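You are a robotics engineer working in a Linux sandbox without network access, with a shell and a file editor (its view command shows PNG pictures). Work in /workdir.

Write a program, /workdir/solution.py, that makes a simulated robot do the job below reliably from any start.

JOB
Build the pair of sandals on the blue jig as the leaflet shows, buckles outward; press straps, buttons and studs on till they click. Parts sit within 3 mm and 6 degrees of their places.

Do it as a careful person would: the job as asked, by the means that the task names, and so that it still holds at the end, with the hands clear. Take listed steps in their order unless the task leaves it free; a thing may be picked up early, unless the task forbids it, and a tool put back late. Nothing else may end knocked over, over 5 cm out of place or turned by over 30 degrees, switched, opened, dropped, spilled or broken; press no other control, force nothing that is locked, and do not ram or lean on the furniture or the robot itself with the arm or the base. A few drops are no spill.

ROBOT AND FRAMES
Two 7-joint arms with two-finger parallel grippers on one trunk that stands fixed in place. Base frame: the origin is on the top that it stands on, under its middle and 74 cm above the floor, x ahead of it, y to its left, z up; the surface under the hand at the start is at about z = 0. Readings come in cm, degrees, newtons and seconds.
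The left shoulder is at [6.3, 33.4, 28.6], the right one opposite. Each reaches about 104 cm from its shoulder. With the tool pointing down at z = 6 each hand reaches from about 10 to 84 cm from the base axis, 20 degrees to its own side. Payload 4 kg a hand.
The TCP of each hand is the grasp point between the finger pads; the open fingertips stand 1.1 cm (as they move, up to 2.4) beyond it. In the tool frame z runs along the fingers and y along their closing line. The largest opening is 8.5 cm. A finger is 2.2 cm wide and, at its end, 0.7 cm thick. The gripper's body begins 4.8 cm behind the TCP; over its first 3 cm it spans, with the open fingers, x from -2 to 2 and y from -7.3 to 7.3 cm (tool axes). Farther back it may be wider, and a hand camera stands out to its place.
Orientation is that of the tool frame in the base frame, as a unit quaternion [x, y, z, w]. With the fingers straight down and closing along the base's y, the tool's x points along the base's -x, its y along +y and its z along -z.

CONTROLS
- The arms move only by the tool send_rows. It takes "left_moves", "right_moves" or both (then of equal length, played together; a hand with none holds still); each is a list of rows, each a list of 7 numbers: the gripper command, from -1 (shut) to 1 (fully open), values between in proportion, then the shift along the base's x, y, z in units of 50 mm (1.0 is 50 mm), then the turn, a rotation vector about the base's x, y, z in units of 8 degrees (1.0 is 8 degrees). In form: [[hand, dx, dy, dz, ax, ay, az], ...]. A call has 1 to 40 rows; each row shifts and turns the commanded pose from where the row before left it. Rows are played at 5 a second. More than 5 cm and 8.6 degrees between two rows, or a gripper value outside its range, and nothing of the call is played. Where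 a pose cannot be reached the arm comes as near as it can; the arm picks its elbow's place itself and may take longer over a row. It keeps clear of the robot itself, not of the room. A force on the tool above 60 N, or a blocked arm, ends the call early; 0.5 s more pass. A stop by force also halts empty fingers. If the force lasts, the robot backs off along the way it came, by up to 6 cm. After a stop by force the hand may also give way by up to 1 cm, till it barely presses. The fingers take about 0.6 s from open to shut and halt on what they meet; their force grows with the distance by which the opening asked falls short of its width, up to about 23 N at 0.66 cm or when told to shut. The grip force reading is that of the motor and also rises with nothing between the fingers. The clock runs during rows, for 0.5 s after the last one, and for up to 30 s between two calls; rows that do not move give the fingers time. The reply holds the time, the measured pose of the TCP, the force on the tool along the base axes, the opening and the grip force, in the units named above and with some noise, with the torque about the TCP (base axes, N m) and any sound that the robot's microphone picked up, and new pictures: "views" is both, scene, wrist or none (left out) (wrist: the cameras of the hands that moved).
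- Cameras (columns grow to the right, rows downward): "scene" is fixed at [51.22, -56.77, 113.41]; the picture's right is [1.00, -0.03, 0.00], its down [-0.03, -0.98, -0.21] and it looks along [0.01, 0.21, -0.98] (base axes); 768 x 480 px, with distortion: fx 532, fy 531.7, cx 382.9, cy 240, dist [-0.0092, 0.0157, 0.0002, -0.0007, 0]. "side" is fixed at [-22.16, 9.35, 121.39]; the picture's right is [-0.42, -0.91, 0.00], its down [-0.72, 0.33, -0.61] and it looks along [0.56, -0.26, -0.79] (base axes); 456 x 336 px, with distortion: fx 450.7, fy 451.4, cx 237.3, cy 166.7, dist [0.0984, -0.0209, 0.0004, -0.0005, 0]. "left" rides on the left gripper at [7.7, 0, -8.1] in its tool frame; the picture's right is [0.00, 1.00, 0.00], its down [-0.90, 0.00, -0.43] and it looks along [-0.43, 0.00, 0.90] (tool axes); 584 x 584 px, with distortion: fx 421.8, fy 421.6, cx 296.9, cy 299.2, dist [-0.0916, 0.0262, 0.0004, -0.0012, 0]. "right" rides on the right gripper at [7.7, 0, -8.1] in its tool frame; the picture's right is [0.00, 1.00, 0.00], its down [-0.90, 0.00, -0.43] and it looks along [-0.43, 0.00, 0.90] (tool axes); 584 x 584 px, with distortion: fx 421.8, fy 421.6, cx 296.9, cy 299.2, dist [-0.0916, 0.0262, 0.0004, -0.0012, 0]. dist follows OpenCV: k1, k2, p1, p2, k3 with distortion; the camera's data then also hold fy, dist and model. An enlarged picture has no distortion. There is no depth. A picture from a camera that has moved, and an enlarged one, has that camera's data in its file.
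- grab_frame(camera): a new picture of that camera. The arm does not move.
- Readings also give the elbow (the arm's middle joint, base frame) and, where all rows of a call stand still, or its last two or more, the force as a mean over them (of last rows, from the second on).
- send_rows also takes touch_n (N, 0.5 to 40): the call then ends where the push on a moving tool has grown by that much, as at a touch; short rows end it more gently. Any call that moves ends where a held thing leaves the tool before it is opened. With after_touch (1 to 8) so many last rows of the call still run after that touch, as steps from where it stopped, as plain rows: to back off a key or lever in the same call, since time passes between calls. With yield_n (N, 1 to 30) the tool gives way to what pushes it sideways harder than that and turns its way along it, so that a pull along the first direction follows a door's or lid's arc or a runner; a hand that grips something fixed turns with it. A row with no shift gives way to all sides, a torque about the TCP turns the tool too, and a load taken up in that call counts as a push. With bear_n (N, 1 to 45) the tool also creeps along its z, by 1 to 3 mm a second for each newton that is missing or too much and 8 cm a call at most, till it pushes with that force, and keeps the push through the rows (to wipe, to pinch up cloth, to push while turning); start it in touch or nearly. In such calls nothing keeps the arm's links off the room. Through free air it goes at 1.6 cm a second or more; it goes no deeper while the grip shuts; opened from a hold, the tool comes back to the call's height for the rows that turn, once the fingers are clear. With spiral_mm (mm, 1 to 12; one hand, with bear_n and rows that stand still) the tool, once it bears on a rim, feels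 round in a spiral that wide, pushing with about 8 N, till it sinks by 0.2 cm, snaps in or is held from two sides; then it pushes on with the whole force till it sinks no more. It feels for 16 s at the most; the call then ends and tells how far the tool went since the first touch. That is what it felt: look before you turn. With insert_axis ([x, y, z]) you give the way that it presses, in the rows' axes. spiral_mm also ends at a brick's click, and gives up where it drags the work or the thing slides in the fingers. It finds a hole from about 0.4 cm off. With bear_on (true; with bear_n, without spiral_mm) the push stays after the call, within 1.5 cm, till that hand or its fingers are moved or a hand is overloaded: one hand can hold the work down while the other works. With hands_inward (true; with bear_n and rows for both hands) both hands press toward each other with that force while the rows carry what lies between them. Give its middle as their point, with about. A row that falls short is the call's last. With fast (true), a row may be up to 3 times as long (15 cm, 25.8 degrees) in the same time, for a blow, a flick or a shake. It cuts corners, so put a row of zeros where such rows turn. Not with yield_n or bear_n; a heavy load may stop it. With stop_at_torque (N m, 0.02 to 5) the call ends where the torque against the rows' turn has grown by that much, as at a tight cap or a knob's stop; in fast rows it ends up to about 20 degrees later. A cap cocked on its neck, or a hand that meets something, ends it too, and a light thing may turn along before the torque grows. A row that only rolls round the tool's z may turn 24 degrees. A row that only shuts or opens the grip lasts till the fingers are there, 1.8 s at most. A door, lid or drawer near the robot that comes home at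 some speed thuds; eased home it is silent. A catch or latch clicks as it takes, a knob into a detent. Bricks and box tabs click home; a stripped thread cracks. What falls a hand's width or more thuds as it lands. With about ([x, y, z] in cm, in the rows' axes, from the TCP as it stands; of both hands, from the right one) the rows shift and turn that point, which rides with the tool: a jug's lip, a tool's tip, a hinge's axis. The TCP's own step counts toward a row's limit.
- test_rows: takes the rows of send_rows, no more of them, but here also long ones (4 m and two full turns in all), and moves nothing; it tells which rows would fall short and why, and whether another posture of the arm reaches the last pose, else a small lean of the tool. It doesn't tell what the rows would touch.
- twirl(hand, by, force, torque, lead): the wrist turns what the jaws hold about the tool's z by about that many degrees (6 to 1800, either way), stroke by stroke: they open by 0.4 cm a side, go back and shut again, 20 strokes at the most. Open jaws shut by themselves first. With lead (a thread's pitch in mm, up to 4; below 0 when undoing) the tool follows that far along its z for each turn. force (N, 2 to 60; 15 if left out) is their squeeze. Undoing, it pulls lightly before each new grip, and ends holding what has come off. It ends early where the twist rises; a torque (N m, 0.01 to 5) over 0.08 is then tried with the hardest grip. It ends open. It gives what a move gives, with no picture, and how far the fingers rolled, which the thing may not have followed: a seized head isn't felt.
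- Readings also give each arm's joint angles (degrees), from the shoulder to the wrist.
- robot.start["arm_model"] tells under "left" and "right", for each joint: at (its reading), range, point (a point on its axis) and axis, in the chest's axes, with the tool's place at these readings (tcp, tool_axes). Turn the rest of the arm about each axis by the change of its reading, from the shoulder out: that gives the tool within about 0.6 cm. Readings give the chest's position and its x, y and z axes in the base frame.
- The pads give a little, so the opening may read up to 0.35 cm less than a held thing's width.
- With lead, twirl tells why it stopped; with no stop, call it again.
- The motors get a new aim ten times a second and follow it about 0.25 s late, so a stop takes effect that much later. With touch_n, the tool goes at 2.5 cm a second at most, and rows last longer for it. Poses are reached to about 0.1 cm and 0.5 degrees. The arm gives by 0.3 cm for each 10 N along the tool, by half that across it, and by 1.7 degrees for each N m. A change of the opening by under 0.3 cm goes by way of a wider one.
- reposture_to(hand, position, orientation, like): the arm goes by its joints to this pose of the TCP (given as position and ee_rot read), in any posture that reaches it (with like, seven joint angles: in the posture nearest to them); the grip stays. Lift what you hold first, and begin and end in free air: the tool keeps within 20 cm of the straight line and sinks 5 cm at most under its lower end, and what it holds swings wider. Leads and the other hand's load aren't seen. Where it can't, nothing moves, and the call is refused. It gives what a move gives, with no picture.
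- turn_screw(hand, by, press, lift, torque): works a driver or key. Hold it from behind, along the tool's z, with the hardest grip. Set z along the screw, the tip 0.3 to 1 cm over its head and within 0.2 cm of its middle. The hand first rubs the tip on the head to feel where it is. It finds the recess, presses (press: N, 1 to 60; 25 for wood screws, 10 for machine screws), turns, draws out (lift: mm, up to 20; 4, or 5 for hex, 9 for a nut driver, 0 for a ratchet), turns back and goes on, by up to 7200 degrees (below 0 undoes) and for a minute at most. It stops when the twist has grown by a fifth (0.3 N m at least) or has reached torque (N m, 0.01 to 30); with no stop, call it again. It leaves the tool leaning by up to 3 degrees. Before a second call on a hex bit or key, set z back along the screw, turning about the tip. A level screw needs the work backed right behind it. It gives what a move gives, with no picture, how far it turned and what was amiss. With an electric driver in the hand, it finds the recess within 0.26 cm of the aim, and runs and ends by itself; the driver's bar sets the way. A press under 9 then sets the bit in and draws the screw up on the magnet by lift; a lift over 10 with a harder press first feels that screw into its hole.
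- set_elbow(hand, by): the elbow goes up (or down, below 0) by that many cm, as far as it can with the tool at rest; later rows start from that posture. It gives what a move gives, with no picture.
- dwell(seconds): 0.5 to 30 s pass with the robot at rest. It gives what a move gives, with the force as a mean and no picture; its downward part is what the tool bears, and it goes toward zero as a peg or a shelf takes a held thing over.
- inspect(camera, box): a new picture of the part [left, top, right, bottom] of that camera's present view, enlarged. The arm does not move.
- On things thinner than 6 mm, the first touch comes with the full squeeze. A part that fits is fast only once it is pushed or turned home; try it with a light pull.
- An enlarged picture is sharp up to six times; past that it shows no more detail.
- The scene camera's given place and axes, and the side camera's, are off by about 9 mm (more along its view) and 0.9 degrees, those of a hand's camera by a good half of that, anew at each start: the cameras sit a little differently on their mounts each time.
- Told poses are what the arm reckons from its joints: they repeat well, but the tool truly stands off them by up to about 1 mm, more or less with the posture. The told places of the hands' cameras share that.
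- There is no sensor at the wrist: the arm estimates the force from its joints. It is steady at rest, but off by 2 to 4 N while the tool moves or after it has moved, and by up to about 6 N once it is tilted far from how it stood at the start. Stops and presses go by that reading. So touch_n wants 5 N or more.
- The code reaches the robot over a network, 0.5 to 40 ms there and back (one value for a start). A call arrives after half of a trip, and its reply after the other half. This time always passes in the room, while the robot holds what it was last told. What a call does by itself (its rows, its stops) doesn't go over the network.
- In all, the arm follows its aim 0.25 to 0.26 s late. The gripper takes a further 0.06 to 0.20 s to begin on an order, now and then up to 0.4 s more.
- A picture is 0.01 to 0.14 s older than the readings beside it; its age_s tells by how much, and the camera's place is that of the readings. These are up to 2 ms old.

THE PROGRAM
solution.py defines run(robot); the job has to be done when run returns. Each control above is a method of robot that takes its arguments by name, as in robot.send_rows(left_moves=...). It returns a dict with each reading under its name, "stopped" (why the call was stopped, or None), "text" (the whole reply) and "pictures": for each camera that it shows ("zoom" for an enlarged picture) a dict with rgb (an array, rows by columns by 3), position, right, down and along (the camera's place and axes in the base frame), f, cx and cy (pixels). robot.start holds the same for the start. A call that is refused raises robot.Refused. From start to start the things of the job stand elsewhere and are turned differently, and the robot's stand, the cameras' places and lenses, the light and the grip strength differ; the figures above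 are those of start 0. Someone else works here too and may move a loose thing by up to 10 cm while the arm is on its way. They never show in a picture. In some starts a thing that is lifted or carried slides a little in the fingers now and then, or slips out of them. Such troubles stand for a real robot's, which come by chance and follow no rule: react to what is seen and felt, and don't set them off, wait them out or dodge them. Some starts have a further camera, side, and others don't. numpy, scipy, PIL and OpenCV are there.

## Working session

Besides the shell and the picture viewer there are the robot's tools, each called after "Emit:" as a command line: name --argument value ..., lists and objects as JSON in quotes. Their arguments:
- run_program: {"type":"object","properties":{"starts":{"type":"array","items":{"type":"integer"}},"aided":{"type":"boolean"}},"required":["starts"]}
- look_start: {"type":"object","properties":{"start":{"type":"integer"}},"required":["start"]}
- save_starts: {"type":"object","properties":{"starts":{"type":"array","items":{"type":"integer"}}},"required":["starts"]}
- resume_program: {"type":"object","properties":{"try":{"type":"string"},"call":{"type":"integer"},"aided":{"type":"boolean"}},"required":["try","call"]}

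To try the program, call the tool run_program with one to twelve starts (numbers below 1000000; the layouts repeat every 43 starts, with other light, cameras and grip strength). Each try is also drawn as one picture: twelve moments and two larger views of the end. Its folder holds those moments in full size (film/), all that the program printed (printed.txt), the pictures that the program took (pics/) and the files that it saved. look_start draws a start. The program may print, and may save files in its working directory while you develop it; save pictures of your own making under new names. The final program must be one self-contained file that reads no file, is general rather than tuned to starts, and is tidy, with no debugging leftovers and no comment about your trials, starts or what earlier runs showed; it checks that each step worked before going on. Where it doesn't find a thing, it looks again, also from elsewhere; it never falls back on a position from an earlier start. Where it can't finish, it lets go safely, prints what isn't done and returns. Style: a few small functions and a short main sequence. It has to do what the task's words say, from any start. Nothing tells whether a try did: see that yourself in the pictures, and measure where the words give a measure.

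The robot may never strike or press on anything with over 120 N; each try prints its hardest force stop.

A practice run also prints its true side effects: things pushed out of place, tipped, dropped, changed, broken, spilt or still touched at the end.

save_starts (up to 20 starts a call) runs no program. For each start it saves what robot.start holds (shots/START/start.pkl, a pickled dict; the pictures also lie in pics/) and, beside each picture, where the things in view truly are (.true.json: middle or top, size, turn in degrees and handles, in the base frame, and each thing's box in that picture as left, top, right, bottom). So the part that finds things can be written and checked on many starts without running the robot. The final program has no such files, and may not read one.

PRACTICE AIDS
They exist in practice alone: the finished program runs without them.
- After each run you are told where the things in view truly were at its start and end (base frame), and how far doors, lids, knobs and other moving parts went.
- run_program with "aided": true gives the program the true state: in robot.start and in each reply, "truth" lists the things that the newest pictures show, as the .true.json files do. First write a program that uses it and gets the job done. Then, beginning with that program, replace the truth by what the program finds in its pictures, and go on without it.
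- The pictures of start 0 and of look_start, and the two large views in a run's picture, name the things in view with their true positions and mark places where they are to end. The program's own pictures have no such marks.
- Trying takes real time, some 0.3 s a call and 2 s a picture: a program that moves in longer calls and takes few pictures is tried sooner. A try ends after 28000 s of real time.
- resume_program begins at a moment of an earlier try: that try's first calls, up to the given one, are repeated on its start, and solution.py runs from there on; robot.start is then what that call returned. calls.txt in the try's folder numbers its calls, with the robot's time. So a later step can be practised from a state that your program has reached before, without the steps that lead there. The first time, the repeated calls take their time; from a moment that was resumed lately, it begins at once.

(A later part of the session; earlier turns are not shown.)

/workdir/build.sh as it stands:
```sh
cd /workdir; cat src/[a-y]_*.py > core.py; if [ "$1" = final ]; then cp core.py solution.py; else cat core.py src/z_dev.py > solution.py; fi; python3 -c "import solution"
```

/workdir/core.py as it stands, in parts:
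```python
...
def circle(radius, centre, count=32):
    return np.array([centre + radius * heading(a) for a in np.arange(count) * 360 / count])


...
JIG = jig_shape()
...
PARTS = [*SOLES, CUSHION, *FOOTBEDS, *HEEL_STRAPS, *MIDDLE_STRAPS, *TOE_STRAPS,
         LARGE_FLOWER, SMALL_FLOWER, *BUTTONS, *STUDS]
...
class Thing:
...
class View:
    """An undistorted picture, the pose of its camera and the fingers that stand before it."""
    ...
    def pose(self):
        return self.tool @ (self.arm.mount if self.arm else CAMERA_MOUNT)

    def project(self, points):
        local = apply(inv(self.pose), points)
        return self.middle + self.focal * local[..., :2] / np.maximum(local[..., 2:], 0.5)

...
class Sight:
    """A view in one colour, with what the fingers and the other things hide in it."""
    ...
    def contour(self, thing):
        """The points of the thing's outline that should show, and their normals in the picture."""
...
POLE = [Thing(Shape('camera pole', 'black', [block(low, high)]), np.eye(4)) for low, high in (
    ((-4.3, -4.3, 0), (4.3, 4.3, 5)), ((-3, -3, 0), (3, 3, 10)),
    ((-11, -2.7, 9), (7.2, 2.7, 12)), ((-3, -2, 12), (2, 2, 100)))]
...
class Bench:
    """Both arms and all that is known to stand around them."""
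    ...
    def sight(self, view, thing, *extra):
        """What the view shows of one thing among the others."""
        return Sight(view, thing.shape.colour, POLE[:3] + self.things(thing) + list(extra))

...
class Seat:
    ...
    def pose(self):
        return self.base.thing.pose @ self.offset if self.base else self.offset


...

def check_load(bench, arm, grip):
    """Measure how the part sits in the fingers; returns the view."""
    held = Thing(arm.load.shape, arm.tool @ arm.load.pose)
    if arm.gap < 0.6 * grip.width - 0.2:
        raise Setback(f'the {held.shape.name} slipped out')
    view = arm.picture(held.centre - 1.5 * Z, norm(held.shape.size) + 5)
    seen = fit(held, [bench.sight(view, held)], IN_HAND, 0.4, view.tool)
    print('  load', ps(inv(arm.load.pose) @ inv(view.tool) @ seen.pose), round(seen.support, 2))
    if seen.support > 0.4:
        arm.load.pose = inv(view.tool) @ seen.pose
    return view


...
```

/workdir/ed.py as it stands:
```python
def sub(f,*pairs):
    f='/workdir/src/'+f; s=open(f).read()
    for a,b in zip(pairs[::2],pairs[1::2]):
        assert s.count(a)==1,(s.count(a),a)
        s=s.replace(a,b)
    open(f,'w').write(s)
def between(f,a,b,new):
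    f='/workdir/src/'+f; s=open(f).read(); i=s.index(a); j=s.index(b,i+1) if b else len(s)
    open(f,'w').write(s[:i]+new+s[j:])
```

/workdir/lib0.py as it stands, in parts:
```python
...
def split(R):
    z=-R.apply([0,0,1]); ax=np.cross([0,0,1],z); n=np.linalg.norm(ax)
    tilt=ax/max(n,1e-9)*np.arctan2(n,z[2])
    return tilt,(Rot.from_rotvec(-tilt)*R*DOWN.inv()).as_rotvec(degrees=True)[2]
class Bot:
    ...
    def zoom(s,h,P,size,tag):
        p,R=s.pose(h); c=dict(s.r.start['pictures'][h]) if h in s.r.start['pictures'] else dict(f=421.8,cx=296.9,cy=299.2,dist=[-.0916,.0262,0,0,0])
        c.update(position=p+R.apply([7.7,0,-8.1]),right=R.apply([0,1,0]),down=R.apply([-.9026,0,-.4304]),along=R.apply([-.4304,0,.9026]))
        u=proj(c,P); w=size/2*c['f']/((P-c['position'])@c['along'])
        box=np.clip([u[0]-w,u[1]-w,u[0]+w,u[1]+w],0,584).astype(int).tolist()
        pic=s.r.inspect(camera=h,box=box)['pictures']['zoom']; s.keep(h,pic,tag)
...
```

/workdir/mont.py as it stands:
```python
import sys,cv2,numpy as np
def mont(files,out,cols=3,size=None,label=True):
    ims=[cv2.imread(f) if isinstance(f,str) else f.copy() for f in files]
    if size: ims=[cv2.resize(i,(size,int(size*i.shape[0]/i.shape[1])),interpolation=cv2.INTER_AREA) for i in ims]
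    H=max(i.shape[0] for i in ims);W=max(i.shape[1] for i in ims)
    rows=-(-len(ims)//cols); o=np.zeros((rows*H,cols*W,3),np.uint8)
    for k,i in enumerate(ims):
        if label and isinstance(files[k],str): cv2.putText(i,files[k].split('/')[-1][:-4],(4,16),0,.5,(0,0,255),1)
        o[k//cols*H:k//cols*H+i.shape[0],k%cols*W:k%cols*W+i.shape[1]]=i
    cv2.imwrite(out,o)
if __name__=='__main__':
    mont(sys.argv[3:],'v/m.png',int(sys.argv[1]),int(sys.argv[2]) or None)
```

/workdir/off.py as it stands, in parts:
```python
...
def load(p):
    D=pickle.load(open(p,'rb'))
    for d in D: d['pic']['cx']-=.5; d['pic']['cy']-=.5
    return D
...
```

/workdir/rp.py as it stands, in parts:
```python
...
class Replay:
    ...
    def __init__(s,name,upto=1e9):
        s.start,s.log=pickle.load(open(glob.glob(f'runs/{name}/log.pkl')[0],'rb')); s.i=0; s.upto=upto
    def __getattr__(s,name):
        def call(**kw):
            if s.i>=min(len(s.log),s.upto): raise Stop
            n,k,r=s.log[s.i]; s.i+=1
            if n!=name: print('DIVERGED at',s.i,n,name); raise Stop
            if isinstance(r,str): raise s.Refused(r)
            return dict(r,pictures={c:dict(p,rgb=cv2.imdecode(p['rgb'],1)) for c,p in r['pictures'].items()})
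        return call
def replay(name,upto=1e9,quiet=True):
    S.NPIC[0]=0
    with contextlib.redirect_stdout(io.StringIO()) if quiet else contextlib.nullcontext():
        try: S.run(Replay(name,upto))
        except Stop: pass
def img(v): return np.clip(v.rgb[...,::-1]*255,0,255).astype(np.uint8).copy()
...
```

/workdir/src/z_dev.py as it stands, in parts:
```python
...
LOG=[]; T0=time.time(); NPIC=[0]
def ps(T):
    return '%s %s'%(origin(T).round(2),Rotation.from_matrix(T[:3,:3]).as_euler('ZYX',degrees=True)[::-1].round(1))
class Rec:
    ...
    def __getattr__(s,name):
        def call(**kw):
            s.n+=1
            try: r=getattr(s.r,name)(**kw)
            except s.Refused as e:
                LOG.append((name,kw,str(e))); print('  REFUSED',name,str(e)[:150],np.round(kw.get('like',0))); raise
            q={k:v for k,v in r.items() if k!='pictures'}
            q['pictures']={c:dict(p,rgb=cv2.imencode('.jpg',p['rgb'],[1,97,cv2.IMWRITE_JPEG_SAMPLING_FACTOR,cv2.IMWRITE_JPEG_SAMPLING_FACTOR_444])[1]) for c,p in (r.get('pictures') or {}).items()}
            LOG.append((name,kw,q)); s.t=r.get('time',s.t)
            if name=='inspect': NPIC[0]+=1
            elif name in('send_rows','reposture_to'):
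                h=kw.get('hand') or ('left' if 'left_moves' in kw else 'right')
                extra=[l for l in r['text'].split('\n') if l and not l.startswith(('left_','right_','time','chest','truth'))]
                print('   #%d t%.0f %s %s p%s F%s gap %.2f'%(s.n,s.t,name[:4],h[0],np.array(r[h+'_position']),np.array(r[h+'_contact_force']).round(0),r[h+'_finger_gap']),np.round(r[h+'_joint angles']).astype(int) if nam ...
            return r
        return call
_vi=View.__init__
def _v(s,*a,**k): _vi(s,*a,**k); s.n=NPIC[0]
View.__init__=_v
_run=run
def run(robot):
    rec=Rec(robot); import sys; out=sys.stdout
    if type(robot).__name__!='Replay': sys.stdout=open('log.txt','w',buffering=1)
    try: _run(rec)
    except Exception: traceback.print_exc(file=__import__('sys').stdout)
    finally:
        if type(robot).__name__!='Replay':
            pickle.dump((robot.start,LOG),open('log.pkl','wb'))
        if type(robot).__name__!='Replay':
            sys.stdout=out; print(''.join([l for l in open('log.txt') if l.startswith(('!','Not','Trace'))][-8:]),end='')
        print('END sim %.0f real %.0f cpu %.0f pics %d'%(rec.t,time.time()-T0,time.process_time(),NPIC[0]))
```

```bash
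cd /workdir; grep -v 'repo [lr]' runs/011_start20/log.txt | cut -c1-230 | head -150
```

```text
right middle strap [17.58 36.39  0.01] [-0.   0.  40.1] 0.49
small flower [42.06 34.02 -0.01] [-0.   0.  57.8] 0.98
left footbed [21.32 26.51  1.75] [ -0.   0. -96.] 0.89
large flower [38.25 28.46  1.73] [ 0.  -0.  -2.9] 1.0
yellow button [51.68 27.25  0.01] [ -0.    0.  -20.8] 1.0
yellow stud [47.95 -1.99  0.  ] [-0.   0.  12.2] 1.0
left middle strap [57.21 39.78  0.01] [ 0.   0.  48.6] 0.76
heel cushion [54.69 -5.42  0.02] [ 0.   0.  -0.4] 0.84
green button [54.36 -0.63 -0.  ] [-0.  -0.   5.7] 1.0
left toe strap [44.64 19.85  0.  ] [ -0.  -0. 151.] 0.86
right heel strap [ 39.97 -19.93  -0.  ] [ -0.    0.  169.7] 0.4
right middle strap [ 54.48 -32.38   0.01] [  0.   -0.  103.5] 0.81
large flower [33.35 -8.32  1.7 ] [-0.  -0.  30.2] 0.4
green stud [ 34.88 -24.83   0.01] [ 0.   0.  -2.4] 1.0
right toe strap [ 48.36 -20.54   0.01] [-0.   0.  89.1] 0.76
small flower [ 46.58 -41.52  -0.01] [ 0. -0. 55.] 0.91
large flower [ 43.78 -35.2    1.73] [-0.  -0.  -3.7] 0.97
yellow button [ 23.92 -35.33   0.01] [ 0.  -0.   8.6] 0.67
heel cushion [ 29.74 -43.26   0.03] [ 0.   0.  23.8] 0.84
yellow button [15.67 28.05  0.  ] [ 0.  -0.   5.7] 0.72
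right footbed [ 29.97 -35.34   0.02] [ -0.   -0.  -82.9] 0.97
left sole [18.66 13.58  0.01] [  0.   -0.  -61.9] 0.97
right sole [11.6  -6.53  0.03] [   0.    -0.  -170.7] 0.97
PLAN left sole [18.6  13.73  0.02] [ -0.    0.  -61.9] 0.67 right tilt 0 cost 47 7 home
   #38 t93 send r p[14.84 11.67  2.53] F[-1. -0. -1.] gap 7.21  right joints allow a turn about the tool's z of: [160.0, -280.0]
   #39 t95 send r p[14.84 11.69  2.6 ] F[-1. -0. -1.] gap 6.12  right joints allow a turn about the tool's z of: [160.0, -280.0]
   #40 t97 send r p[14.87 11.79 12.95] F[-0. -0. -0.] gap 6.12  right joints allow a turn about the tool's z of: [160.0, -280.0]
  load [ 0.01  0.01 -0.08] [-0.3  0.1 -0.3] 0.99
   #43 t101 send r p[29.45  3.79  5.61] F[ 0. -1. -2.] gap 6.09  right joints allow a turn about the tool's z of: [180.0, -290.0]
  load [-0.01  0.   -0.  ] [ 0.   0.3 -0. ] 0.97
  base [ 0.08 -0.1  -0.07] [-0.  -0.2  0. ] 0.93
   #45 t103 send r p[29.3   3.66  5.2 ] F[ 1. -0. -2.] gap 6.09  right joints allow a turn about the tool's z of: [180.0, -290.0]
  hover err [-0.02  0.01 -1.58] [ 0.2 -0.1  0.2]
   #46 t106 send r p[29.32  3.71  3.59] F[0. 0. 2.] gap 6.09  right joints allow a turn about the tool's z of: [180.0, -290.0]
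  seat err [-0.   -0.06  0.02] [ 0.3  0.  -0.2]
   #47 t108 send r p[29.32  3.71  3.58] F[-0. -0. -2.] gap 6.96  right joints allow a turn about the tool's z of: [180.0, -290.0]
   #48 t110 send r p[29.36  3.66 12.83] F[-1.  1. -0.] gap 6.96  right joints allow a turn about the tool's z of: [180.0, -290.0]
   #49 t111 send r p[29.35  3.66 12.82] F[-1.  0. -0.] gap 8.50  right joints allow a turn about the tool's z of: [180.0, -290.0]
  placed [-0.09 -0.06  0.02] [-0.3  0.9  0. ] 0.98
PLAN right sole [11.72 -6.53 -0.  ] [  -0.     0.  -170.7] 0.79 left tilt 30 cost 258 163 home
   #56 t128 send l p[11.3  -4.1   2.38] F[ 0. -0. -2.] gap 7.10  left joints allow a turn about the tool's z of: [230.0, -130.0]
   #57 t130 send l p[11.29 -4.11  2.4 ] F[ 1.  0. -1.] gap 6.16  left joints allow a turn about the tool's z of: [230.0, -130.0]
   #58 t132 send l p[ 17.42 -12.57  12.84] F[-1.  0. -3.] gap 6.16  left joints allow a turn about the tool's z of: [200.0, -210.0]
  load [-0.05  0.05 -0.15] [-0.3 -0.3 -0.4] 0.85
   #61 t138 send l p[31.13 -8.66  5.53] F[ 2. -1. -2.] gap 6.16  left joints allow a turn about the tool's z of: [270.0, -160.0]
  load [-0.   -0.   -0.01] [-0.  -0.1  0. ] 0.85
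  base [ 0.    0.16 -0.02] [ 0.1 -0.  -0.2] 0.08
   #63 t139 send l p[31.15 -8.75  5.09] F[ 1.  1. -3.] gap 6.16  left joints allow a turn about the tool's z of: [270.0, -160.0]
  hover err [-0.7   0.03 -1.35] [-0.3 -0.4  0.1]
   #64 t142 send l p[31.05 -8.75  3.46] F[ 2.  2. -2.] gap 6.16  left joints allow a turn about the tool's z of: [270.0, -160.0]
  seat err [0.02 0.03 0.11] [ 0.2  0.2 -0.1]
   #65 t143 send l p[31.05 -8.75  3.45] F[ 2.  1. -2.] gap 7.03  left joints allow a turn about the tool's z of: [270.0, -160.0]
   #66 t146 send l p[35.25 -8.7  12.82] F[ 2.  0. -4.] gap 7.03  left joints allow a turn about the tool's z of: [260.0, -160.0]
   #67 t147 send l p[35.25 -8.7  12.81] F[ 1. -0. -4.] gap 8.50  left joints allow a turn about the tool's z of: [260.0, -160.0]
  placed [ 0.07  0.07 -0.  ] [-0.3 -0.5  0.2] 0.95
PLAN heel cushion [54.72 -5.39 -0.01] [ 0. -0. -1.] 0.99 left tilt 0 cost 17 15 home
   #73 t158 send l p[54.79 -5.38  3.2 ] F[ 2. -1. -0.] gap 3.43  left joints allow a turn about the tool's z of: [180.0, -230.0]
   #74 t159 send l p[54.79 -5.38  3.21] F[ 1. -0.  0.] gap 2.13  left joints allow a turn about the tool's z of: [180.0, -230.0]
   #75 t162 send l p[54.75 -5.33 13.67] F[-1. -1. -1.] gap 2.13  left joints allow a turn about the tool's z of: [170.0, -220.0]
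  load [-0.07  0.24 -0.37] [-0.5 -0.4  0.1] 0.88
   #78 t167 send l p[27.62 -8.89  7.21] F[ 1. -1. -1.] gap 2.13  left joints allow a turn about the tool's z of: [170.0, -280.0]
  load [-0.   -0.03  0.07] [2.5 1.5 0.1] 0.94
  base [ 0.17 -0.13 -0.02] [-0.  -0.1 -0.2] 0.77
   #80 t168 send l p[27.61 -8.72  6.6 ] F[ 0.  0. -1.] gap 2.13  left joints allow a turn about the tool's z of: [170.0, -290.0]
  hover err [-0.02  0.04 -0.85] [ 0.2 -0.2  0.2]
   #81 t170 send l p[27.66 -8.78  5.77] F[-0.  0.  3.] gap 2.13  left joints allow a turn about the tool's z of: [170.0, -290.0]
  seat err [-0.03 -0.03 -0.02] [0.1 0.2 0.3]
   #82 t172 send l p[27.66 -8.77  5.74] F[ 0. -1. -2.] gap 3.18  left joints allow a turn about the tool's z of: [170.0, -290.0]
   #83 t174 send l p[27.83 -8.68 13.47] F[ 0. -1. -1.] gap 3.18  left joints allow a turn about the tool's z of: [170.0, -280.0]
   #84 t175 send l p[27.83 -8.65 13.52] F[-0. -0. -0.] gap 8.50  left joints allow a turn about the tool's z of: [170.0, -280.0]
  placed [-0.01  0.01  0.04] [ 0.7 -1.4 -0.4] 1.0
PLAN heel cushion [ 29.84 -43.07  -0.01] [ 0.  -0.   0.9] 1.0 left tilt 20 cost 169 127 home
   #90 t194 send l p[ 29.77 -43.05   3.3 ] F[ 2. -0.  1.] gap 3.43  left joints allow a turn about the tool's z of: [360.0, -20.0]
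   #91 t195 send l p[ 29.77 -43.05   3.31] F[ 1. -0.  0.] gap 2.17  left joints allow a turn about the tool's z of: [360.0, -20.0]
   #92 t198 send l p[ 29.82 -39.6   13.83] F[ 1.  0. -1.] gap 2.17  left joints allow a turn about the tool's z of: [360.0, -30.0]
  load [-0.12 -0.13 -0.22] [3.7 0.1 0. ] 1.0
   #95 t205 send l p[28.04  4.05  7.08] F[-0.  0. -2.] gap 2.17  left joints allow a turn about the tool's z of: [340.0, -140.0]
  load [-0.   -0.04 -0.04] [-0.4 -0.2 -0. ] 0.99
  base [-0.12 -0.01  0.  ] [ 0.  -0.1 -0.2] 0.74
   #97 t206 send l p[28.04  4.06  6.71] F[ 1.  0. -2.] gap 2.17  left joints allow a turn about the tool's z of: [340.0, -140.0]
  hover err [-0.4   0.03 -0.87] [-0.1 -0.3 -0.2]
   #98 t209 send l p[28.07  4.13  6.05] F[ 2.  0. -2.] gap 2.17  left joints allow a turn about the tool's z of: [340.0, -140.0] stopped in row 9 (left hand): the force on the tool changed by as much as was asked; the commanded po
  seat err [-0.08  0.03 -0.29] [-0.1 -0.3 -0.2]
   #99 t210 send l p[28.06  4.13  6.04] F[ 1.  0. -2.] gap 3.18  left joints allow a turn about the tool's z of: [340.0, -140.0]
   #100 t212 send l p[28.99  5.62 13.83] F[ 1. -0. -2.] gap 3.18  left joints allow a turn about the tool's z of: [350.0, -120.0]
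   #101 t214 send l p[29.    5.62 13.83] F[ 1. -0. -2.] gap 8.50  left joints allow a turn about the tool's z of: [350.0, -120.0]
  placed [0.1  0.06 0.01] [ 1.5 -1.6 -0.4] 0.73
PLAN right footbed [ 29.87 -33.88   1.71] [ -0.    0.  -83.5] 0.91 left tilt 0 cost 25 26 home
   #107 t224 send l p[ 26.51 -34.28   4.16] F[-0.  0. -1.] gap 5.25  left joints allow a turn about the tool's z of: [260.0, -100.0]
   #108 t226 send l p[ 26.52 -34.29   4.19] F[-0. -0. -2.] gap 4.17  left joints allow a turn about the tool's z of: [260.0, -100.0]
   #109 t228 send l p[ 26.53 -34.28  12.92] F[ 1. -1. -2.] gap 4.17  left joints allow a turn about the tool's z of: [260.0, -100.0]
  load [-0.09 -0.05 -0.04] [-0.4  0.4 -0.3] 0.85
   #112 t234 send l p[30.33 -8.76  6.63] F[ 1.  1. -2.] gap 4.17  left joints allow a turn about the tool's z of: [290.0, -170.0]
  load [-0.01  0.01 -0.01] [-0.1  0.   0.1] 0.82
  base [ 0.03 -0.03 -0.  ] [0.  0.  0.3] 1.0
   #114 t235 send l p[30.22 -8.88  6.2 ] F[ 3. -0. -2.] gap 4.17  left joints allow a turn about the tool's z of: [290.0, -170.0]
  hover err [-0.05  0.07 -0.89] [ 0.1  0.1 -0.1]
   #115 t237 send l p[30.26 -8.84  5.65] F[-0. -1. -1.] gap 4.17  left joints allow a turn about the tool's z of: [290.0, -170.0] stopped in row 8 (left hand): the force on the tool changed by as much as was asked; the commanded p
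  seat err [-0.01  0.02 -0.34] [-0.2 -0.3  0.2]
   #116 t238 send l p[30.25 -8.84  5.64] F[-1. -0. -1.] gap 5.11  left joints allow a turn about the tool's z of: [290.0, -170.0]
   #117 t240 send l p[30.35 -8.58 13.02] F[ 1. -1. -0.] gap 5.11  left joints allow a turn about the tool's z of: [290.0, -170.0]
   #118 t242 send l p[30.35 -8.58 13.02] F[ 1. -0. -0.] gap 8.50  left joints allow a turn about the tool's z of: [290.0, -170.0]
  placed [0.06 0.   0.19] [-1.8  0.  -0. ] 0.92
PLAN left footbed [21.35 26.72  1.73] [ -0.    0.  -95.8] 0.77 right tilt 0 cost 117 24 home
   #125 t256 send r p[17.92 27.02  4.23] F[0. 1. 0.] gap 5.25  right joints allow a turn about the tool's z of: [120.0, -110.0]
   #126 t258 send r p[17.95 27.01  4.23] F[ 0.  0. -0.] gap 4.13  right joints allow a turn about the tool's z of: [120.0, -110.0]
   #127 t260 send r p[21.71 31.78 12.9 ] F[-1. -2. -1.] gap 4.13  right joints allow a turn about the tool's z of: [100.0, -270.0]
  load [ 0.13  0.26 -0.01] [-0.1 -0.2 -2. ] 0.83
   #130 t266 send r p[29.89  3.76  6.58] F[ 1. -0. -2.] gap 4.13  right joints allow a turn about the tool's z of: [180.0, -290.0]
  load [ 0.01  0.02 -0.01] [-0.3 -0.2 -0. ] 0.82
  base [-0.01  0.03 -0.03] [-0.  -0.  -0.1] 1.0
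   #132 t267 send r p[29.97  3.67  6.11] F[ 1.  1. -2.] gap 4.13  right joints allow a turn about the tool's z of: [180.0, -290.0]
  hover err [ 0.04  0.02 -0.84] [-0.1  0.2 -0.2]
   #133 t269 send r p[29.95  3.79  5.22] F[-0. -1.  1.] gap 4.13  right joints allow a turn about the tool's z of: [180.0, -290.0]
  seat err [ 0.02 -0.08  0.05] [0.3 0.1 0.1]
   #134 t270 send r p[29.94  3.77  5.05] F[-1.  0. -1.] gap 5.08  right joints allow a turn about the tool's z of: [180.0, -290.0]
   #135 t273 send r p[30.21  3.62 13.04] F[ 1. -1. -1.] gap 5.08  right joints allow a turn about the tool's z of: [180.0, -290.0]
   #136 t274 send r p[30.22  3.62 13.05] F[ 1. -1. -1.] gap 8.47  right joints allow a turn about the tool's z of: [180.0, -290.0]
  placed [-0.07 -0.07 -0.07] [0.4 0.2 0.2] 0.91
! the part is nowhere to be seen
! the part is nowhere to be seen
! the part is nowhere to be seen
! the part is nowhere to be seen
! the part is nowhere to be seen
! the part is nowhere to be seen
PLAN right middle strap [ 54.67 -32.26   0.01] [ -0.  -0. 103.] 0.98 right tilt 0 cost 26 226 home
   #430 t726 send r p[ 54.73 -32.12   3.35] F[0. 0. 1.] gap 6.79  right joints allow a turn about the tool's z of: [240.0, -210.0]
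   #431 t728 send r p[ 54.73 -32.12   3.35] F[0. 1. 1.] gap 5.53  right joints allow a turn about the tool's z of: [240.0, -210.0]
   #432 t730 send r p[ 54.64 -32.1   13.77] F[1. 0. 0.] gap 5.53  right joints allow a turn about the tool's z of: [240.0, -210.0]
  load [ 0.01 -0.02  0.03] [-0.3 -0.2 -0. ] 0.65
   #435 t739 send r p[32.9  -8.9   6.82] F[-0.  0. -1.] gap 5.53  right joints allow a turn about the tool's z of: [360.0, -100.0]
  load [ 0.02  0.02 -0.05] [-0.6 -0.2 -0.2] 0.64
  base [ 0.05 -0.28 -0.04] [ 0.1 -0.   0.1] 0.9
   #437 t741 send r p[32.61 -8.99  6.49] F[-0.  0. -1.] gap 5.53  right joints allow a turn about the tool's z of: [360.0, -110.0]
  hover err [-0.05 -0.05 -1.33] [ 0.1 -0.4  0. ]
   #438 t744 send r p[32.66 -8.94  4.93] F[-2. -5. 20.] gap 5.53  right joints allow a turn about the tool's z of: [360.0, -100.0] heard: snap
  seat err [-0.09 -0.01  0.23] [-0.3  0.3  0.2]
   #439 t746 send r p[32.66 -8.96  4.93] F[-1. -1. -1.] gap 6.51  right joints allow a turn about the tool's z of: [360.0, -100.0]
   #440 t748 send r p[32.97 -8.78 13.  ] F[-1.  0. -1.] gap 6.51  right joints allow a turn about the tool's z of: [360.0, -110.0]
   #441 t749 send r p[32.97 -8.78 12.99] F[-0.  0. -0.] gap 8.50  right joints allow a turn about the tool's z of: [360.0, -110.0]
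  placed [-0.01 -0.05 -0.11] [-0.2  0.4 -0.3] 0.98
PLAN left middle strap [57.17 39.85  0.01] [ 0.   0.  48.3] 0.91 left tilt 0 cost 48 32 home
   #448 t768 send l p[57.06 39.73  3.34] F[ 2.  1. -0.] gap 6.72  left joints allow a turn about the tool's z of: [360.0, -90.0]
   #449 t769 send l p[57.05 39.76  3.35] F[ 1.  2. -1.] gap 5.56  left joints allow a turn about the tool's z of: [360.0, -90.0]
   #450 t771 send l p[57.1  39.68 13.78] F[ 2. -2. -1.] gap 5.56  left joints allow a turn about the tool's z of: [350.0, -90.0]
  load [-0.08  0.09  0.03] [-0.6  0.3 -0.2] 0.76
   #453 t779 send l p[32.86  3.8   6.75] F[ 2.  0. -0.] gap 5.56  left joints allow a turn about the tool's z of: [290.0, -190.0]
  load [ 0.   -0.03 -0.05] [ 0.5 -0.2  0.3] 0.59
  base [-0.19  0.14  0.06] [ 0.  -0.   0.1] 0.84
   #455 t780 send l p[32.96  3.95  6.55] F[ 2.  1. -1.] gap 5.56  left joints allow a turn about the tool's z of: [280.0, -190.0]
```

View /workdir/runs/011_start20/film.png

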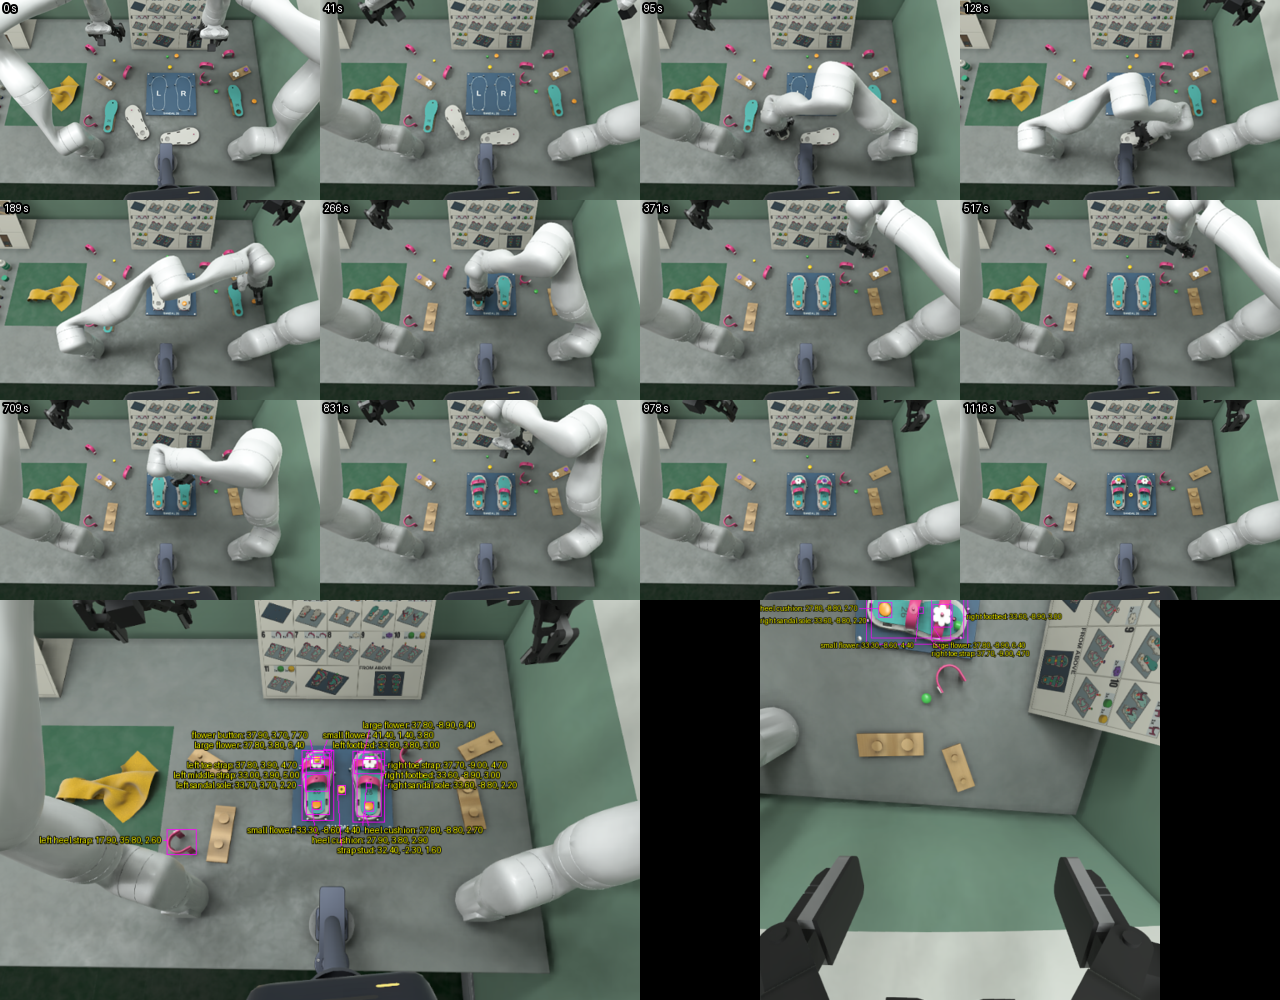

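```bash
cd /workdir; sed -i "s/('left_','right_','time','chest','truth')/('left_','right_','time','chest','truth','left joints','right joints')/" src/z_dev.py; grep -v 'repo [lr]' runs/011_start20/log.txt | tail -n +151 | sed 's/[a-z]* joints allow.*0\]//' | grep -E 'PLAN|load|base|seat err|placed|heard|stopped|!' | cut -c1-250; grep -m1 'stopped in' runs/011_start20/log.txt; python3 - <<'E'
import pickle
st,L=pickle.load(open('/workdir/runs/011_start20/log.pkl','rb'))
r=L[437][2];print([k for k in r if not k.startswith(('left_','right_'))],r.get('heard'),r['right_ee_rot'],r['right_moment']);print(L[97][2]['stopped'])
E
```

```text
   #456 t784 send l p[32.93  3.88  4.94] F[-3.  4. 17.] gap 5.56   heard: snap
  seat err [-0.09  0.07  0.24] [-0.5  0.2 -0. ]
  placed [ 0.02  0.08 -0.03] [ 0.4 -0.6 -0.3] 0.99
PLAN left toe strap [44.56 19.95  0.01] [ -0.   -0.  149.2] 0.9 right tilt 0 cost 38 53 home
  load [-0.05 -0.11 -0.03] [-0.7  0.1  0. ] 0.85
  load [-0.01  0.02 -0.04] [-0.4  0.   0.2] 0.77
  base [-0.16  0.03 -0.03] [ 0.1 -0.   0.1] 0.92
   #474 t824 send r p[37.74  3.95  4.59] F[-4. -2. 17.] gap 7.10   heard: snap
  seat err [-0.08  0.    0.16] [ 0.5  0.1 -0.1]
  placed [ 0.05 -0.04 -0.04] [-0.4 -0.5  0. ] 0.98
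PLAN right toe strap [ 48.24 -20.56   0.02] [  0.  -0. -91.] 0.96 right tilt 0 cost 41 20 home
  load [-0.02  0.06  0.04] [ 0.5  0.3 -0.3] 0.82
  load [ 0.   -0.04 -0.06] [ 0.3 -0.1  0.1] 0.69
  base [ 0.03  0.   -0.  ] [-0.1  0.  -0.3] 0.86
   #491 t858 send r p[37.74 -8.94  4.58] F[-3. -2. 16.] gap 7.10   heard: snap
  seat err [-0.03  0.02  0.22] [ 0.3  0.2 -0.1]
  placed [ 0.08  0.05 -0.1 ] [0.7 0.3 0. ] 0.99
PLAN large flower [38.23 28.65  1.71] [ 0.   0.  -2.6] 0.92 right tilt 0 cost 22 159 home
  load [ 0.08 -0.05  0.08] [-0.4  0.2 -0.7] 0.93
  load [ 0.   -0.    0.01] [-0.4  0.2 -0.1] 0.9
  base [ 0.04  0.08 -0.02] [0. 0. 0.] 0.97
  seat err [ 0.01 -0.01 -0.02] [-0.  -0.2  0. ]
  placed [ 0.03 -0.02  0.1 ] [-0.  -0.4  0.1] 1.0
PLAN large flower [ 43.8  -35.21   1.71] [-0.   0.  -3.9] 0.99 right tilt 0 cost 14 51 home
  load [-0.01 -0.02  0.02] [ 0.7  1.  -0.3] 0.89
  load [ 0.   -0.01  0.01] [-0.3  0.1 -0.1] 0.9
  base [-0.01 -0.05 -0.06] [-0.  0.  0.] 0.88
  seat err [ 0.04 -0.07 -0.  ] [0.1 0.4 0.1]
  placed [ 0.07 -0.12  0.11] [0.4 0.5 0.2] 1.0
PLAN small flower [41.36 35.02  0.01] [ 0.   0.  -2.2] 0.66 left tilt 0 cost 51 96 home
! the small flower is no longer where it was
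PLAN small flower [ 46.55 -40.63   1.69] [ 0. -0. -4.] 0.92 right tilt 10 cost 127 112 home
  load [ 0.03 -0.02 -0.07] [ 0.8 -0.8 -0.5] 1.0
  load [-0.02 -0.03 -0.04] [-0.6  0.2 -0.1] 1.0
  base [-0.08 -0.11 -0.04] [-0.   0.  -0.1] 0.92
   #548 t965 send r p[37.54 -8.65 10.21] F[-1. -0.  1.] gap 2.27   stopped in row 7 (right hand): the force on the tool changed by as much as was asked; the commanded pose now lies on the row's line, as
  seat err [-0.21  0.06 -0.94] [-0.1  0.1  0.2]
  placed [-0.08 -0.11  0.3 ] [-4.6  2.8  0.2] 0.73
PLAN small flower [41.46 33.76  1.69] [-0.   0.  -2.6] 0.75 left tilt 0 cost 52 95 home
  load [-0.27  0.03 -0.24] [0.5 0.7 0.3] 0.92
  load [-0.1  -0.01 -0.13] [0.1 2.8 0.1] 0.93
  base [-0.05  0.2   0.03] [ 0.   0.  -0.3] 0.96
   #566 t997 send l p[38.1   3.61 10.28] F[ 3.  1. -1.] gap 2.27   stopped in row 10 (left hand): the force on the tool changed by as much as was asked; the commanded pose now lies on the row's line, as 
  seat err [ 0.07  0.03 -0.71] [-0.1 -0.4 -0.2]
  placed [-0.05 -0.01  0.11] [-0.2  0.3 -0.9] 0.81
PLAN yellow button [51.77 27.41  0.  ] [-0.   0.   2.9] 1.0 left tilt 0 cost 11 15 home
  load [-0.16 -0.04 -0.19] [-0.2  3.4  0.1] 0.93
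  load [-0.01 -0.01 -0.03] [-0.2 -1.1  0.2] 0.91
  base [-0.07  0.18  0.08] [ 0.   0.  -0.1] 0.96
  seat err [0.05 0.08 0.58] [-0.2  0.3  0.2]
  placed [ 0.16 -0.06  0.  ] [-0.6  0.2  0.5] 1.0
PLAN green button [54.38 -0.68 -0.  ] [-0.   0.  -1.7] 1.0 left tilt 0 cost 13 8 home
  load [-0.15  0.   -0.17] [-3.7  6.4 -0.2] 0.83
  load [-0.07 -0.03 -0.12] [-1.4  2.2 -0. ] 0.91
  base [-0.11  0.03  0.08] [-0. -0.  0.] 0.98
  seat err [ 0.38  0.16 -0.52] [-0.3  0.5 -0.2]
  placed [ 0.  0. -0.] [-0.  0.  0.] 0.0
PLAN yellow stud [48.23 -1.97  0.01] [-0.  -0.   0.4] 1.0 left tilt 0 cost 13 11 home
  load [-0.1   0.07 -0.16] [0.3 1.8 0.1] 0.95
  load [-0.02  0.   -0.03] [0.2 2.5 0.1] 0.93
  base [ 0.07  0.08 -0.01] [ 0.  -0.  -0.6] 0.94
  seat err [ 0.1   0.12 -0.27] [-0.1  0.3  0.2]
  placed [-0. -0. -0.] [-0.  0.  0.] 0.0
PLAN green stud [ 34.89 -24.92  -0.  ] [ 0.  -0.   1.6] 1.0 left tilt 0 cost 14 19 home
  load [ 0.03  0.02 -0.16] [ 0.2 -0.1  0.1] 0.93
  load [ 0.    0.07 -0.07] [ 2.3 -0.2  0. ] 0.95
  base [-0.03  0.31  0.01] [-0.   0.  -0.5] 0.93
  seat err [ 0.22  0.17 -0.32] [-0.1  0.4  0.4]
  placed [ 0. -0. -0.] [0. 0. 0.] 0.0
   #98 t209 send l p[28.07  4.13  6.05] F[ 2.  0. -2.] gap 2.17  left joints allow a turn about the tool's z of: [340.0, -140.0] stopped in row 9 (left hand): the force on the tool changed by as much as was asked; the commanded pose now lies on the row's line, as f
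['stopped', 'text', 'time', "right joints allow a turn about the tool's z of", 'chest position', 'chest axes', 'heard', 'pictures'] snap [0.001, 1.0, 0.003, 0.003] [0.35, 0.12, -0.05]
stopped in row 9 (left hand): the force on the tool changed by as much as was asked; the commanded pose now lies on the row's line, as far along as the tool got
```

```bash
cd /workdir; cat > t12.py <<'E'
import pickle,numpy as np
np.set_printoptions(precision=2,suppress=True,linewidth=200)
st,L=pickle.load(open('/workdir/runs/011_start20/log.pkl','rb'))
cmd={}
for i,(n,k,r) in enumerate(L):
    if isinstance(r,str) or n=='inspect': continue
    h=k.get('hand') or ('left' if 'left_moves' in k else 'right'); p=np.array(r[h+'_position'])
    if n=='reposture_to': cmd[h]=np.array(k['position']); d=0; e0=p-cmd[h]
    else: d=5*np.array(k[h+'_moves']).sum(0)[1:4]; cmd[h]=cmd[h]+d
    if 36<i<49 or 500<i<530 or 573<i<585: print(i+1,n[:4],h[0],'move',d,'err',p-cmd[h])
E
python3 t12.py
```

```text
38 send r move [  0.04   0.01 -10.48] err [ 0.01 -0.06 -0.01]
39 send r move [0. 0. 0.] err [ 0.01 -0.04  0.06]
40 send r move [-0.04  0.03 10.41] err [0.08 0.04 0.  ]
41 repo r move 0 err [-0.01 -0.06 -0.02]
43 send r move [ 0.03  0.06 -7.39] err [ 0.02  0.01 -0.01]
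45 send r move [-0.13 -0.14 -0.49] err [-0.01  0.02  0.07]
46 send r move [ 0.02 -0.01 -1.78] err [-0.01  0.07  0.25]
47 send r move [0. 0. 0.] err [-0.01  0.07  0.24]
48 send r move [0.08 0.02 9.43] err [-0.06  0.01  0.05]
49 send r move [0. 0. 0.] err [-0.07  0.01  0.04]
502 send r move [0.04 0.06 8.82] err [0.   0.01 0.01]
503 repo r move 0 err [-0.   -0.01  0.02]
505 send r move [-0.09  0.04 -2.03] err [ 0.   -0.   -0.04]
507 send r move [ 0.05 -0.06 -0.36] err [ 0.04 -0.02 -0.05]
508 send r move [-0.04  0.01 -2.18] err [ 0.06 -0.02  0.17]
509 send r move [0. 0. 0.] err [ 0.04 -0.02  0.17]
510 send r move [0.03 0.02 4.98] err [ 0.04 -0.08 -0.07]
511 send r move [0. 0. 0.] err [ 0.03 -0.08 -0.09]
513 repo r move 0 err [-0.05 -0.06  0.03]
515 repo r move 0 err [-0.04  0.04 -0.01]
517 send r move [ 0.04 -0.03 -8.79] err [-0.02 -0.04 -0.02]
518 send r move [0. 0. 0.] err [-0.02 -0.04 -0.01]
519 send r move [-0.02  0.07  8.8 ] err [-0.   -0.04 -0.02]
520 repo r move 0 err [-0.03 -0.02  0.02]
522 send r move [ 0.05 -0.02 -1.91] err [-0.03  0.02 -0.04]
524 send r move [-0.06 -0.03 -0.41] err [ 0.    0.03 -0.03]
525 send r move [-0.03 -0.01 -2.2 ] err [0.07 0.07 0.17]
526 send r move [0. 0. 0.] err [0.06 0.06 0.17]
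527 send r move [-0.03 -0.    5.  ] err [ 0.07  0.04 -0.09]
528 send r move [0. 0. 0.] err [ 0.07  0.04 -0.11]
530 repo r move 0 err [0.03 0.04 0.1 ]
575 send l move [ -0.04  -0.11 -10.52] err [-0.07 -0.01  0.03]
576 send l move [0. 0. 0.] err [-0.07 -0.01  0.03]
577 send l move [ 0.12  0.13 10.49] err [-0.01  0.01  0.02]
578 repo l move 0 err [-0.05  0.05 -0.04]
580 send l move [-0.09 -0.11 -1.67] err [-0.01  0.03 -0.  ]
582 send l move [ 0.2   0.09 -0.32] err [ 0.04 -0.03  0.17]
583 send l move [-0.04  0.06 -2.17] err [ 0.1  -0.11  0.59]
584 send l move [0. 0. 0.] err [ 0.04 -0.08  0.66]
585 send l move [-0.1   0.04  5.51] err [ 0.03 -0.05  0.09]
```

```bash
cd /workdir; cat >> rp.py <<'E'
FITS=[]
_fit=S.fit
def _rec(thing,sights,slack,reach,axes=np.eye(4)):
    out=_fit(thing,sights,slack,reach,axes); import sys
    who=sys._getframe(1).f_code.co_name
    if who not in('<listcomp>','recognise'): FITS.append(dict(who=who,a=replace(thing),b=replace(out),sights=sights,slack=slack,n=sights[-1].view.n))
    return out
S.fit=_rec
def show(f,prior=True):
    s=f['sights'][-1];v=s.view;im=img(v)
    for th,col in ((f['a'],(0,0,255)),(f['b'],(0,255,0)))[not prior:]:
        for u in v.project(s.contour(th)[0]): cv2.circle(im,tuple(np.round(u).astype(int).tolist()),1,col,-1)
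    cv2.putText(im,'%d %s %s %.2f'%(f['n'],f['who'],f['b'].shape.name,f['b'].support),(4,20),0,.65,(0,255,255),2)
    return im
E
cat > t13.py <<'E'
from rp import *
replay('011_start20')
print(len(FITS))
for f in FITS:
    for s in f['sights']:
        s.view.arm.robot=None; s.view.arm.reply=None; s.view.channels={}
        s.view.rgb=s.view.rgb.astype(np.float16)
pickle.dump(FITS,open('fits11.pkl','wb'))
F=[f for f in FITS if f['who']=='check_load'][1::2]
mont([show(f) for f in (F[0],F[2],F[4],F[6],F[8],F[10],F[12],F[13],F[14],F[15],F[16],F[17])],'v/m.png',4,440)
E
time python3 t13.py; grep -E 'send' runs/011_start20/log.txt | awk '{for(i=1;i<=NF;i++) if($i=="gap") print $(i+1)}' | uniq -c | awk '$1>3{printf "%s ",$2}'
```

```text
16
6.16 2.13 2.17 4.17 4.13 5.53 5.56 7.10 7.10 3.18 3.18 2.27 2.27 1.40 1.40 1.99 1.99 Traceback (most recent call last):
  File "/workdir/t13.py", line 10, in <module>
    mont([show(f) for f in (F[0],F[2],F[4],F[6],F[8],F[10],F[12],F[13],F[14],F[15],F[16],F[17])],'v/m.png',4,440)
                            ~^^^
IndexError: list index out of range

real	0m12.839s
user	0m12.761s
sys	0m0.359s
```

View /workdir/v/m.png

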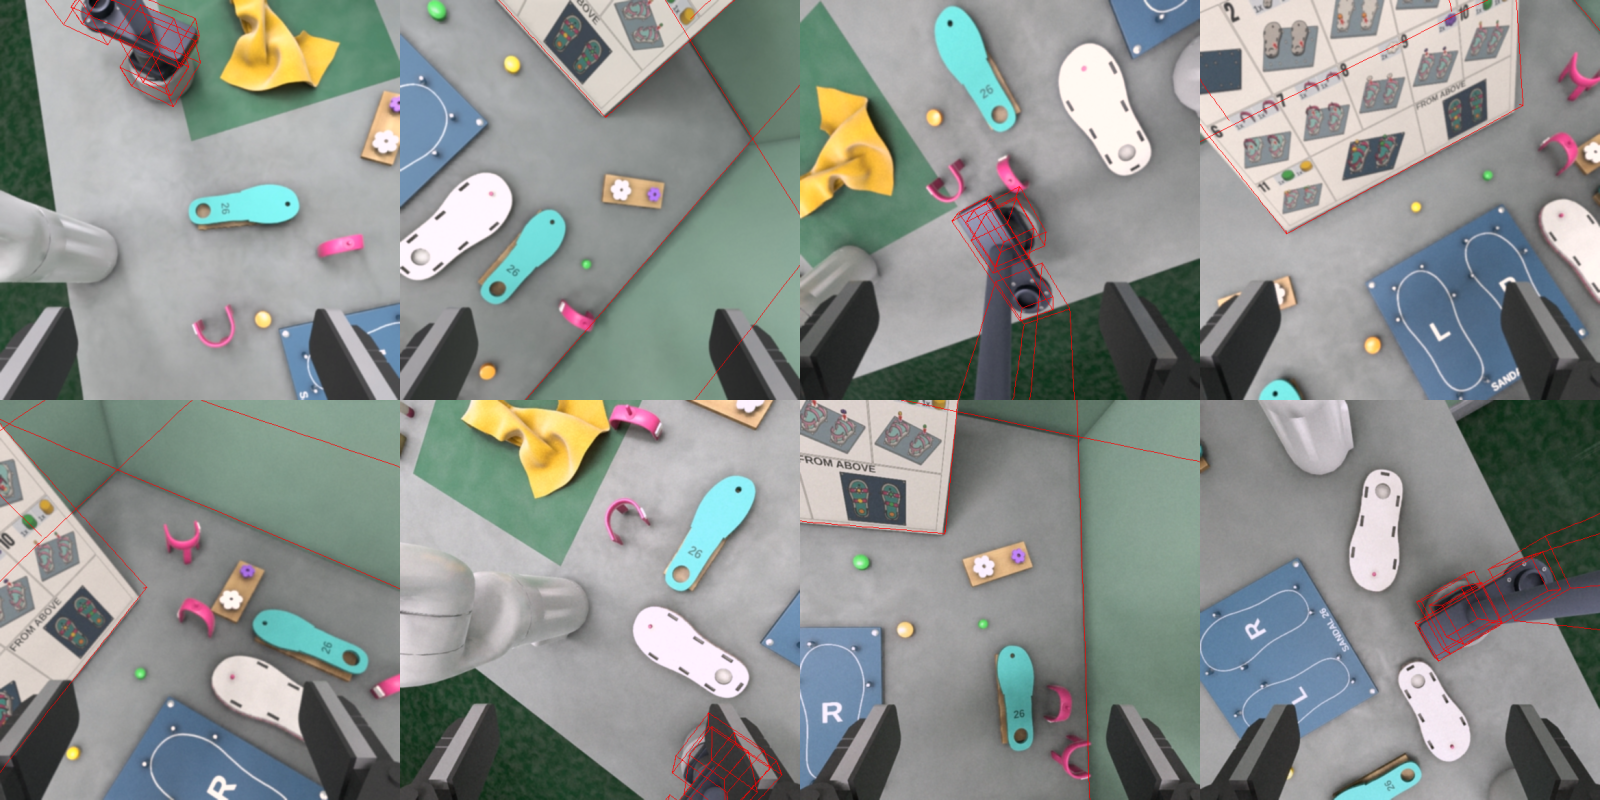

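```bash
cd /workdir; rm fits11.pkl; ls runs/011_start20/pics/*zoom.png | wc -l; python3 - <<'E'
from ed import *
between('z_dev.py',"_vi=View","_run=run",'''VIEWS=[]; FITS=[]
def pk(t): return (t.shape.name,t.pose.copy(),float(t.support))
_vi=View.__init__
def _v(s,picture,arm=None):
    _vi(s,picture,arm); s.n=len(LOG)
    if arm: VIEWS.append(dict(n=s.n,arm=arm.name,gap=arm.gap,gains=s.gains))
View.__init__=_v
_si=Sight.__init__
def _s(s,view,colour,others=(),*a,**k): _si(s,view,colour,others,*a,**k); s.others=[pk(t) for t in others if t not in POLE]
Sight.__init__=_s
_fit=fit
def fit(thing,sights,slack,reach,axes=np.eye(4)):
    out=_fit(thing,sights,slack,reach,axes); who=__import__('sys')._getframe(1).f_code.co_name
    if who not in('<listcomp>','<genexpr>','recognise'):
        FITS.append(dict(who=who,a=pk(thing),b=pk(out),sights=[(s.view.n,s.others) for s in sights],slack=slack,reach=reach,axes=axes,n=sights[-1].view.n))
        print('  fit #%d %s %s %s %.2f'%(sights[-1].view.n,who,thing.shape.name,ps(inv(thing.pose)@out.pose),out.support))
    return out
_recognise=recognise
def recognise(sight,*a,**k):
    who=__import__('sys')._getframe(1).f_code.co_name
    for t in _recognise(sight,*a,**k):
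        FITS.append(dict(who='recognise',a=pk(t),b=pk(t),sights=[(sight.view.n,sight.others)],n=sight.view.n))
        if who!='take_stock': print('  rec #%d %s %s %.2f'%(sight.view.n,t.shape.name,ps(t.pose),t.support))
        yield t
_bi=Bench.__init__
def _b(s,robot):
    global BENCH; _bi(s,robot); BENCH=s
Bench.__init__=_b
''')
sub('z_dev.py',"            pickle.dump((robot.start,LOG),open('log.pkl','wb'))\n","            pickle.dump((robot.start,LOG),open('log.pkl','wb'))\n        pickle.dump((VIEWS,FITS,{a.name:a.mount for a in BENCH.arms}),open('fits.pkl','wb'))\n")
s=open('rp.py').read()
s=s[:s.index('FITS=[]')]
s=s.replace("s.i=0; s.upto=upto","s.i=0; s.upto=upto; s.png=sorted(glob.glob(f'runs/{name}/pics/*zoom.png'),key=lambda f:int(f.split('/')[-1].split('_')[0]))").replace("rgb=cv2.imdecode(p['rgb'],1)","rgb=cv2.imread(s.png.pop(0))[...,::-1].copy() if s.png else cv2.imdecode(p['rgb'],1)")
s+='''
from types import SimpleNamespace as NS
NAME={s.name:s for s in PARTS+[JIG]+[v for v in vars(S).values() if isinstance(v,Shape)]}
def up(t): return Thing(NAME[t[0]],t[1],t[2])
class Run:
    def __init__(s,name):
        s.dir=glob.glob(f'runs/{name}')[0]; s.start,s.log=pickle.load(open(s.dir+'/log.pkl','rb')); V,s.fits,s.mounts=pickle.load(open(s.dir+'/fits.pkl','rb')); s.V={v['n']:v for v in V}
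    def view(s,n):
        v=s.V[n]; p=s.log[n-1][2]['pictures']['zoom']
        w=View(dict(p,rgb=cv2.imdecode(p['rgb'],1)),NS(name=v['arm'],gap=v['gap'],gains=v['gains'],mount=s.mounts[v['arm']])); w.n=n; return w
    def sights(s,f): return [Sight(s.view(n),NAME[f['a'][0]].colour,[up(t) for t in o if t[0] in NAME]) for n,o in f['sights']]
    def show(s,n,prior=False,crop=1):
        v=s.view(n); im=img(v); k=0
        for f in s.fits:
            if f['n']!=n: continue
            si=s.sights(f)[-1]
            for th,col in ((f['a'],(0,0,255)),(f['b'],[(0,255,0),(255,0,0)][k%2]))[not prior:]:
                for u in v.project(si.contour(up(th))[0]): cv2.circle(im,tuple(np.round(u).astype(int).tolist()),1,col,-1)
            k+=1; cv2.putText(im,'%s %s %.2f'%(f['who'],f['b'][0],f['b'][2]),(60,20*k),0,.65,(0,255,255),2)
        cv2.putText(im,str(n),(2,20),0,.65,(0,255,255),2)
        return im
if __name__=='__main__':
    import sys
    r=Run(sys.argv[1]); ns=list(map(int,sys.argv[2:])); mont([r.show(n,True) for n in ns],'v/m.png',min(len(ns),4),400 if len(ns)>2 else 584)
'''
open('rp.py','w').write(s)
E
sh build.sh; time python3 -c "
from rp import *
replay('011_start20'); print(len(S.FITS),len(S.LOG))"; mv fits.pkl runs/011_start20/
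cat > t13.py <<'E'
from rp import *
r=Run('011*')
F=[f['n'] for f in r.fits if f['who']=='check_load'][1::2]
mont([r.show(F[k]) for k in (0,2,4,6,8,10,12,13,14,15,16,17)],'v/m.png',4,440)
E
python3 t13.py
```

```text
251
493 639
real	2m25.858s
user	2m25.759s
sys	0m0.441s
```

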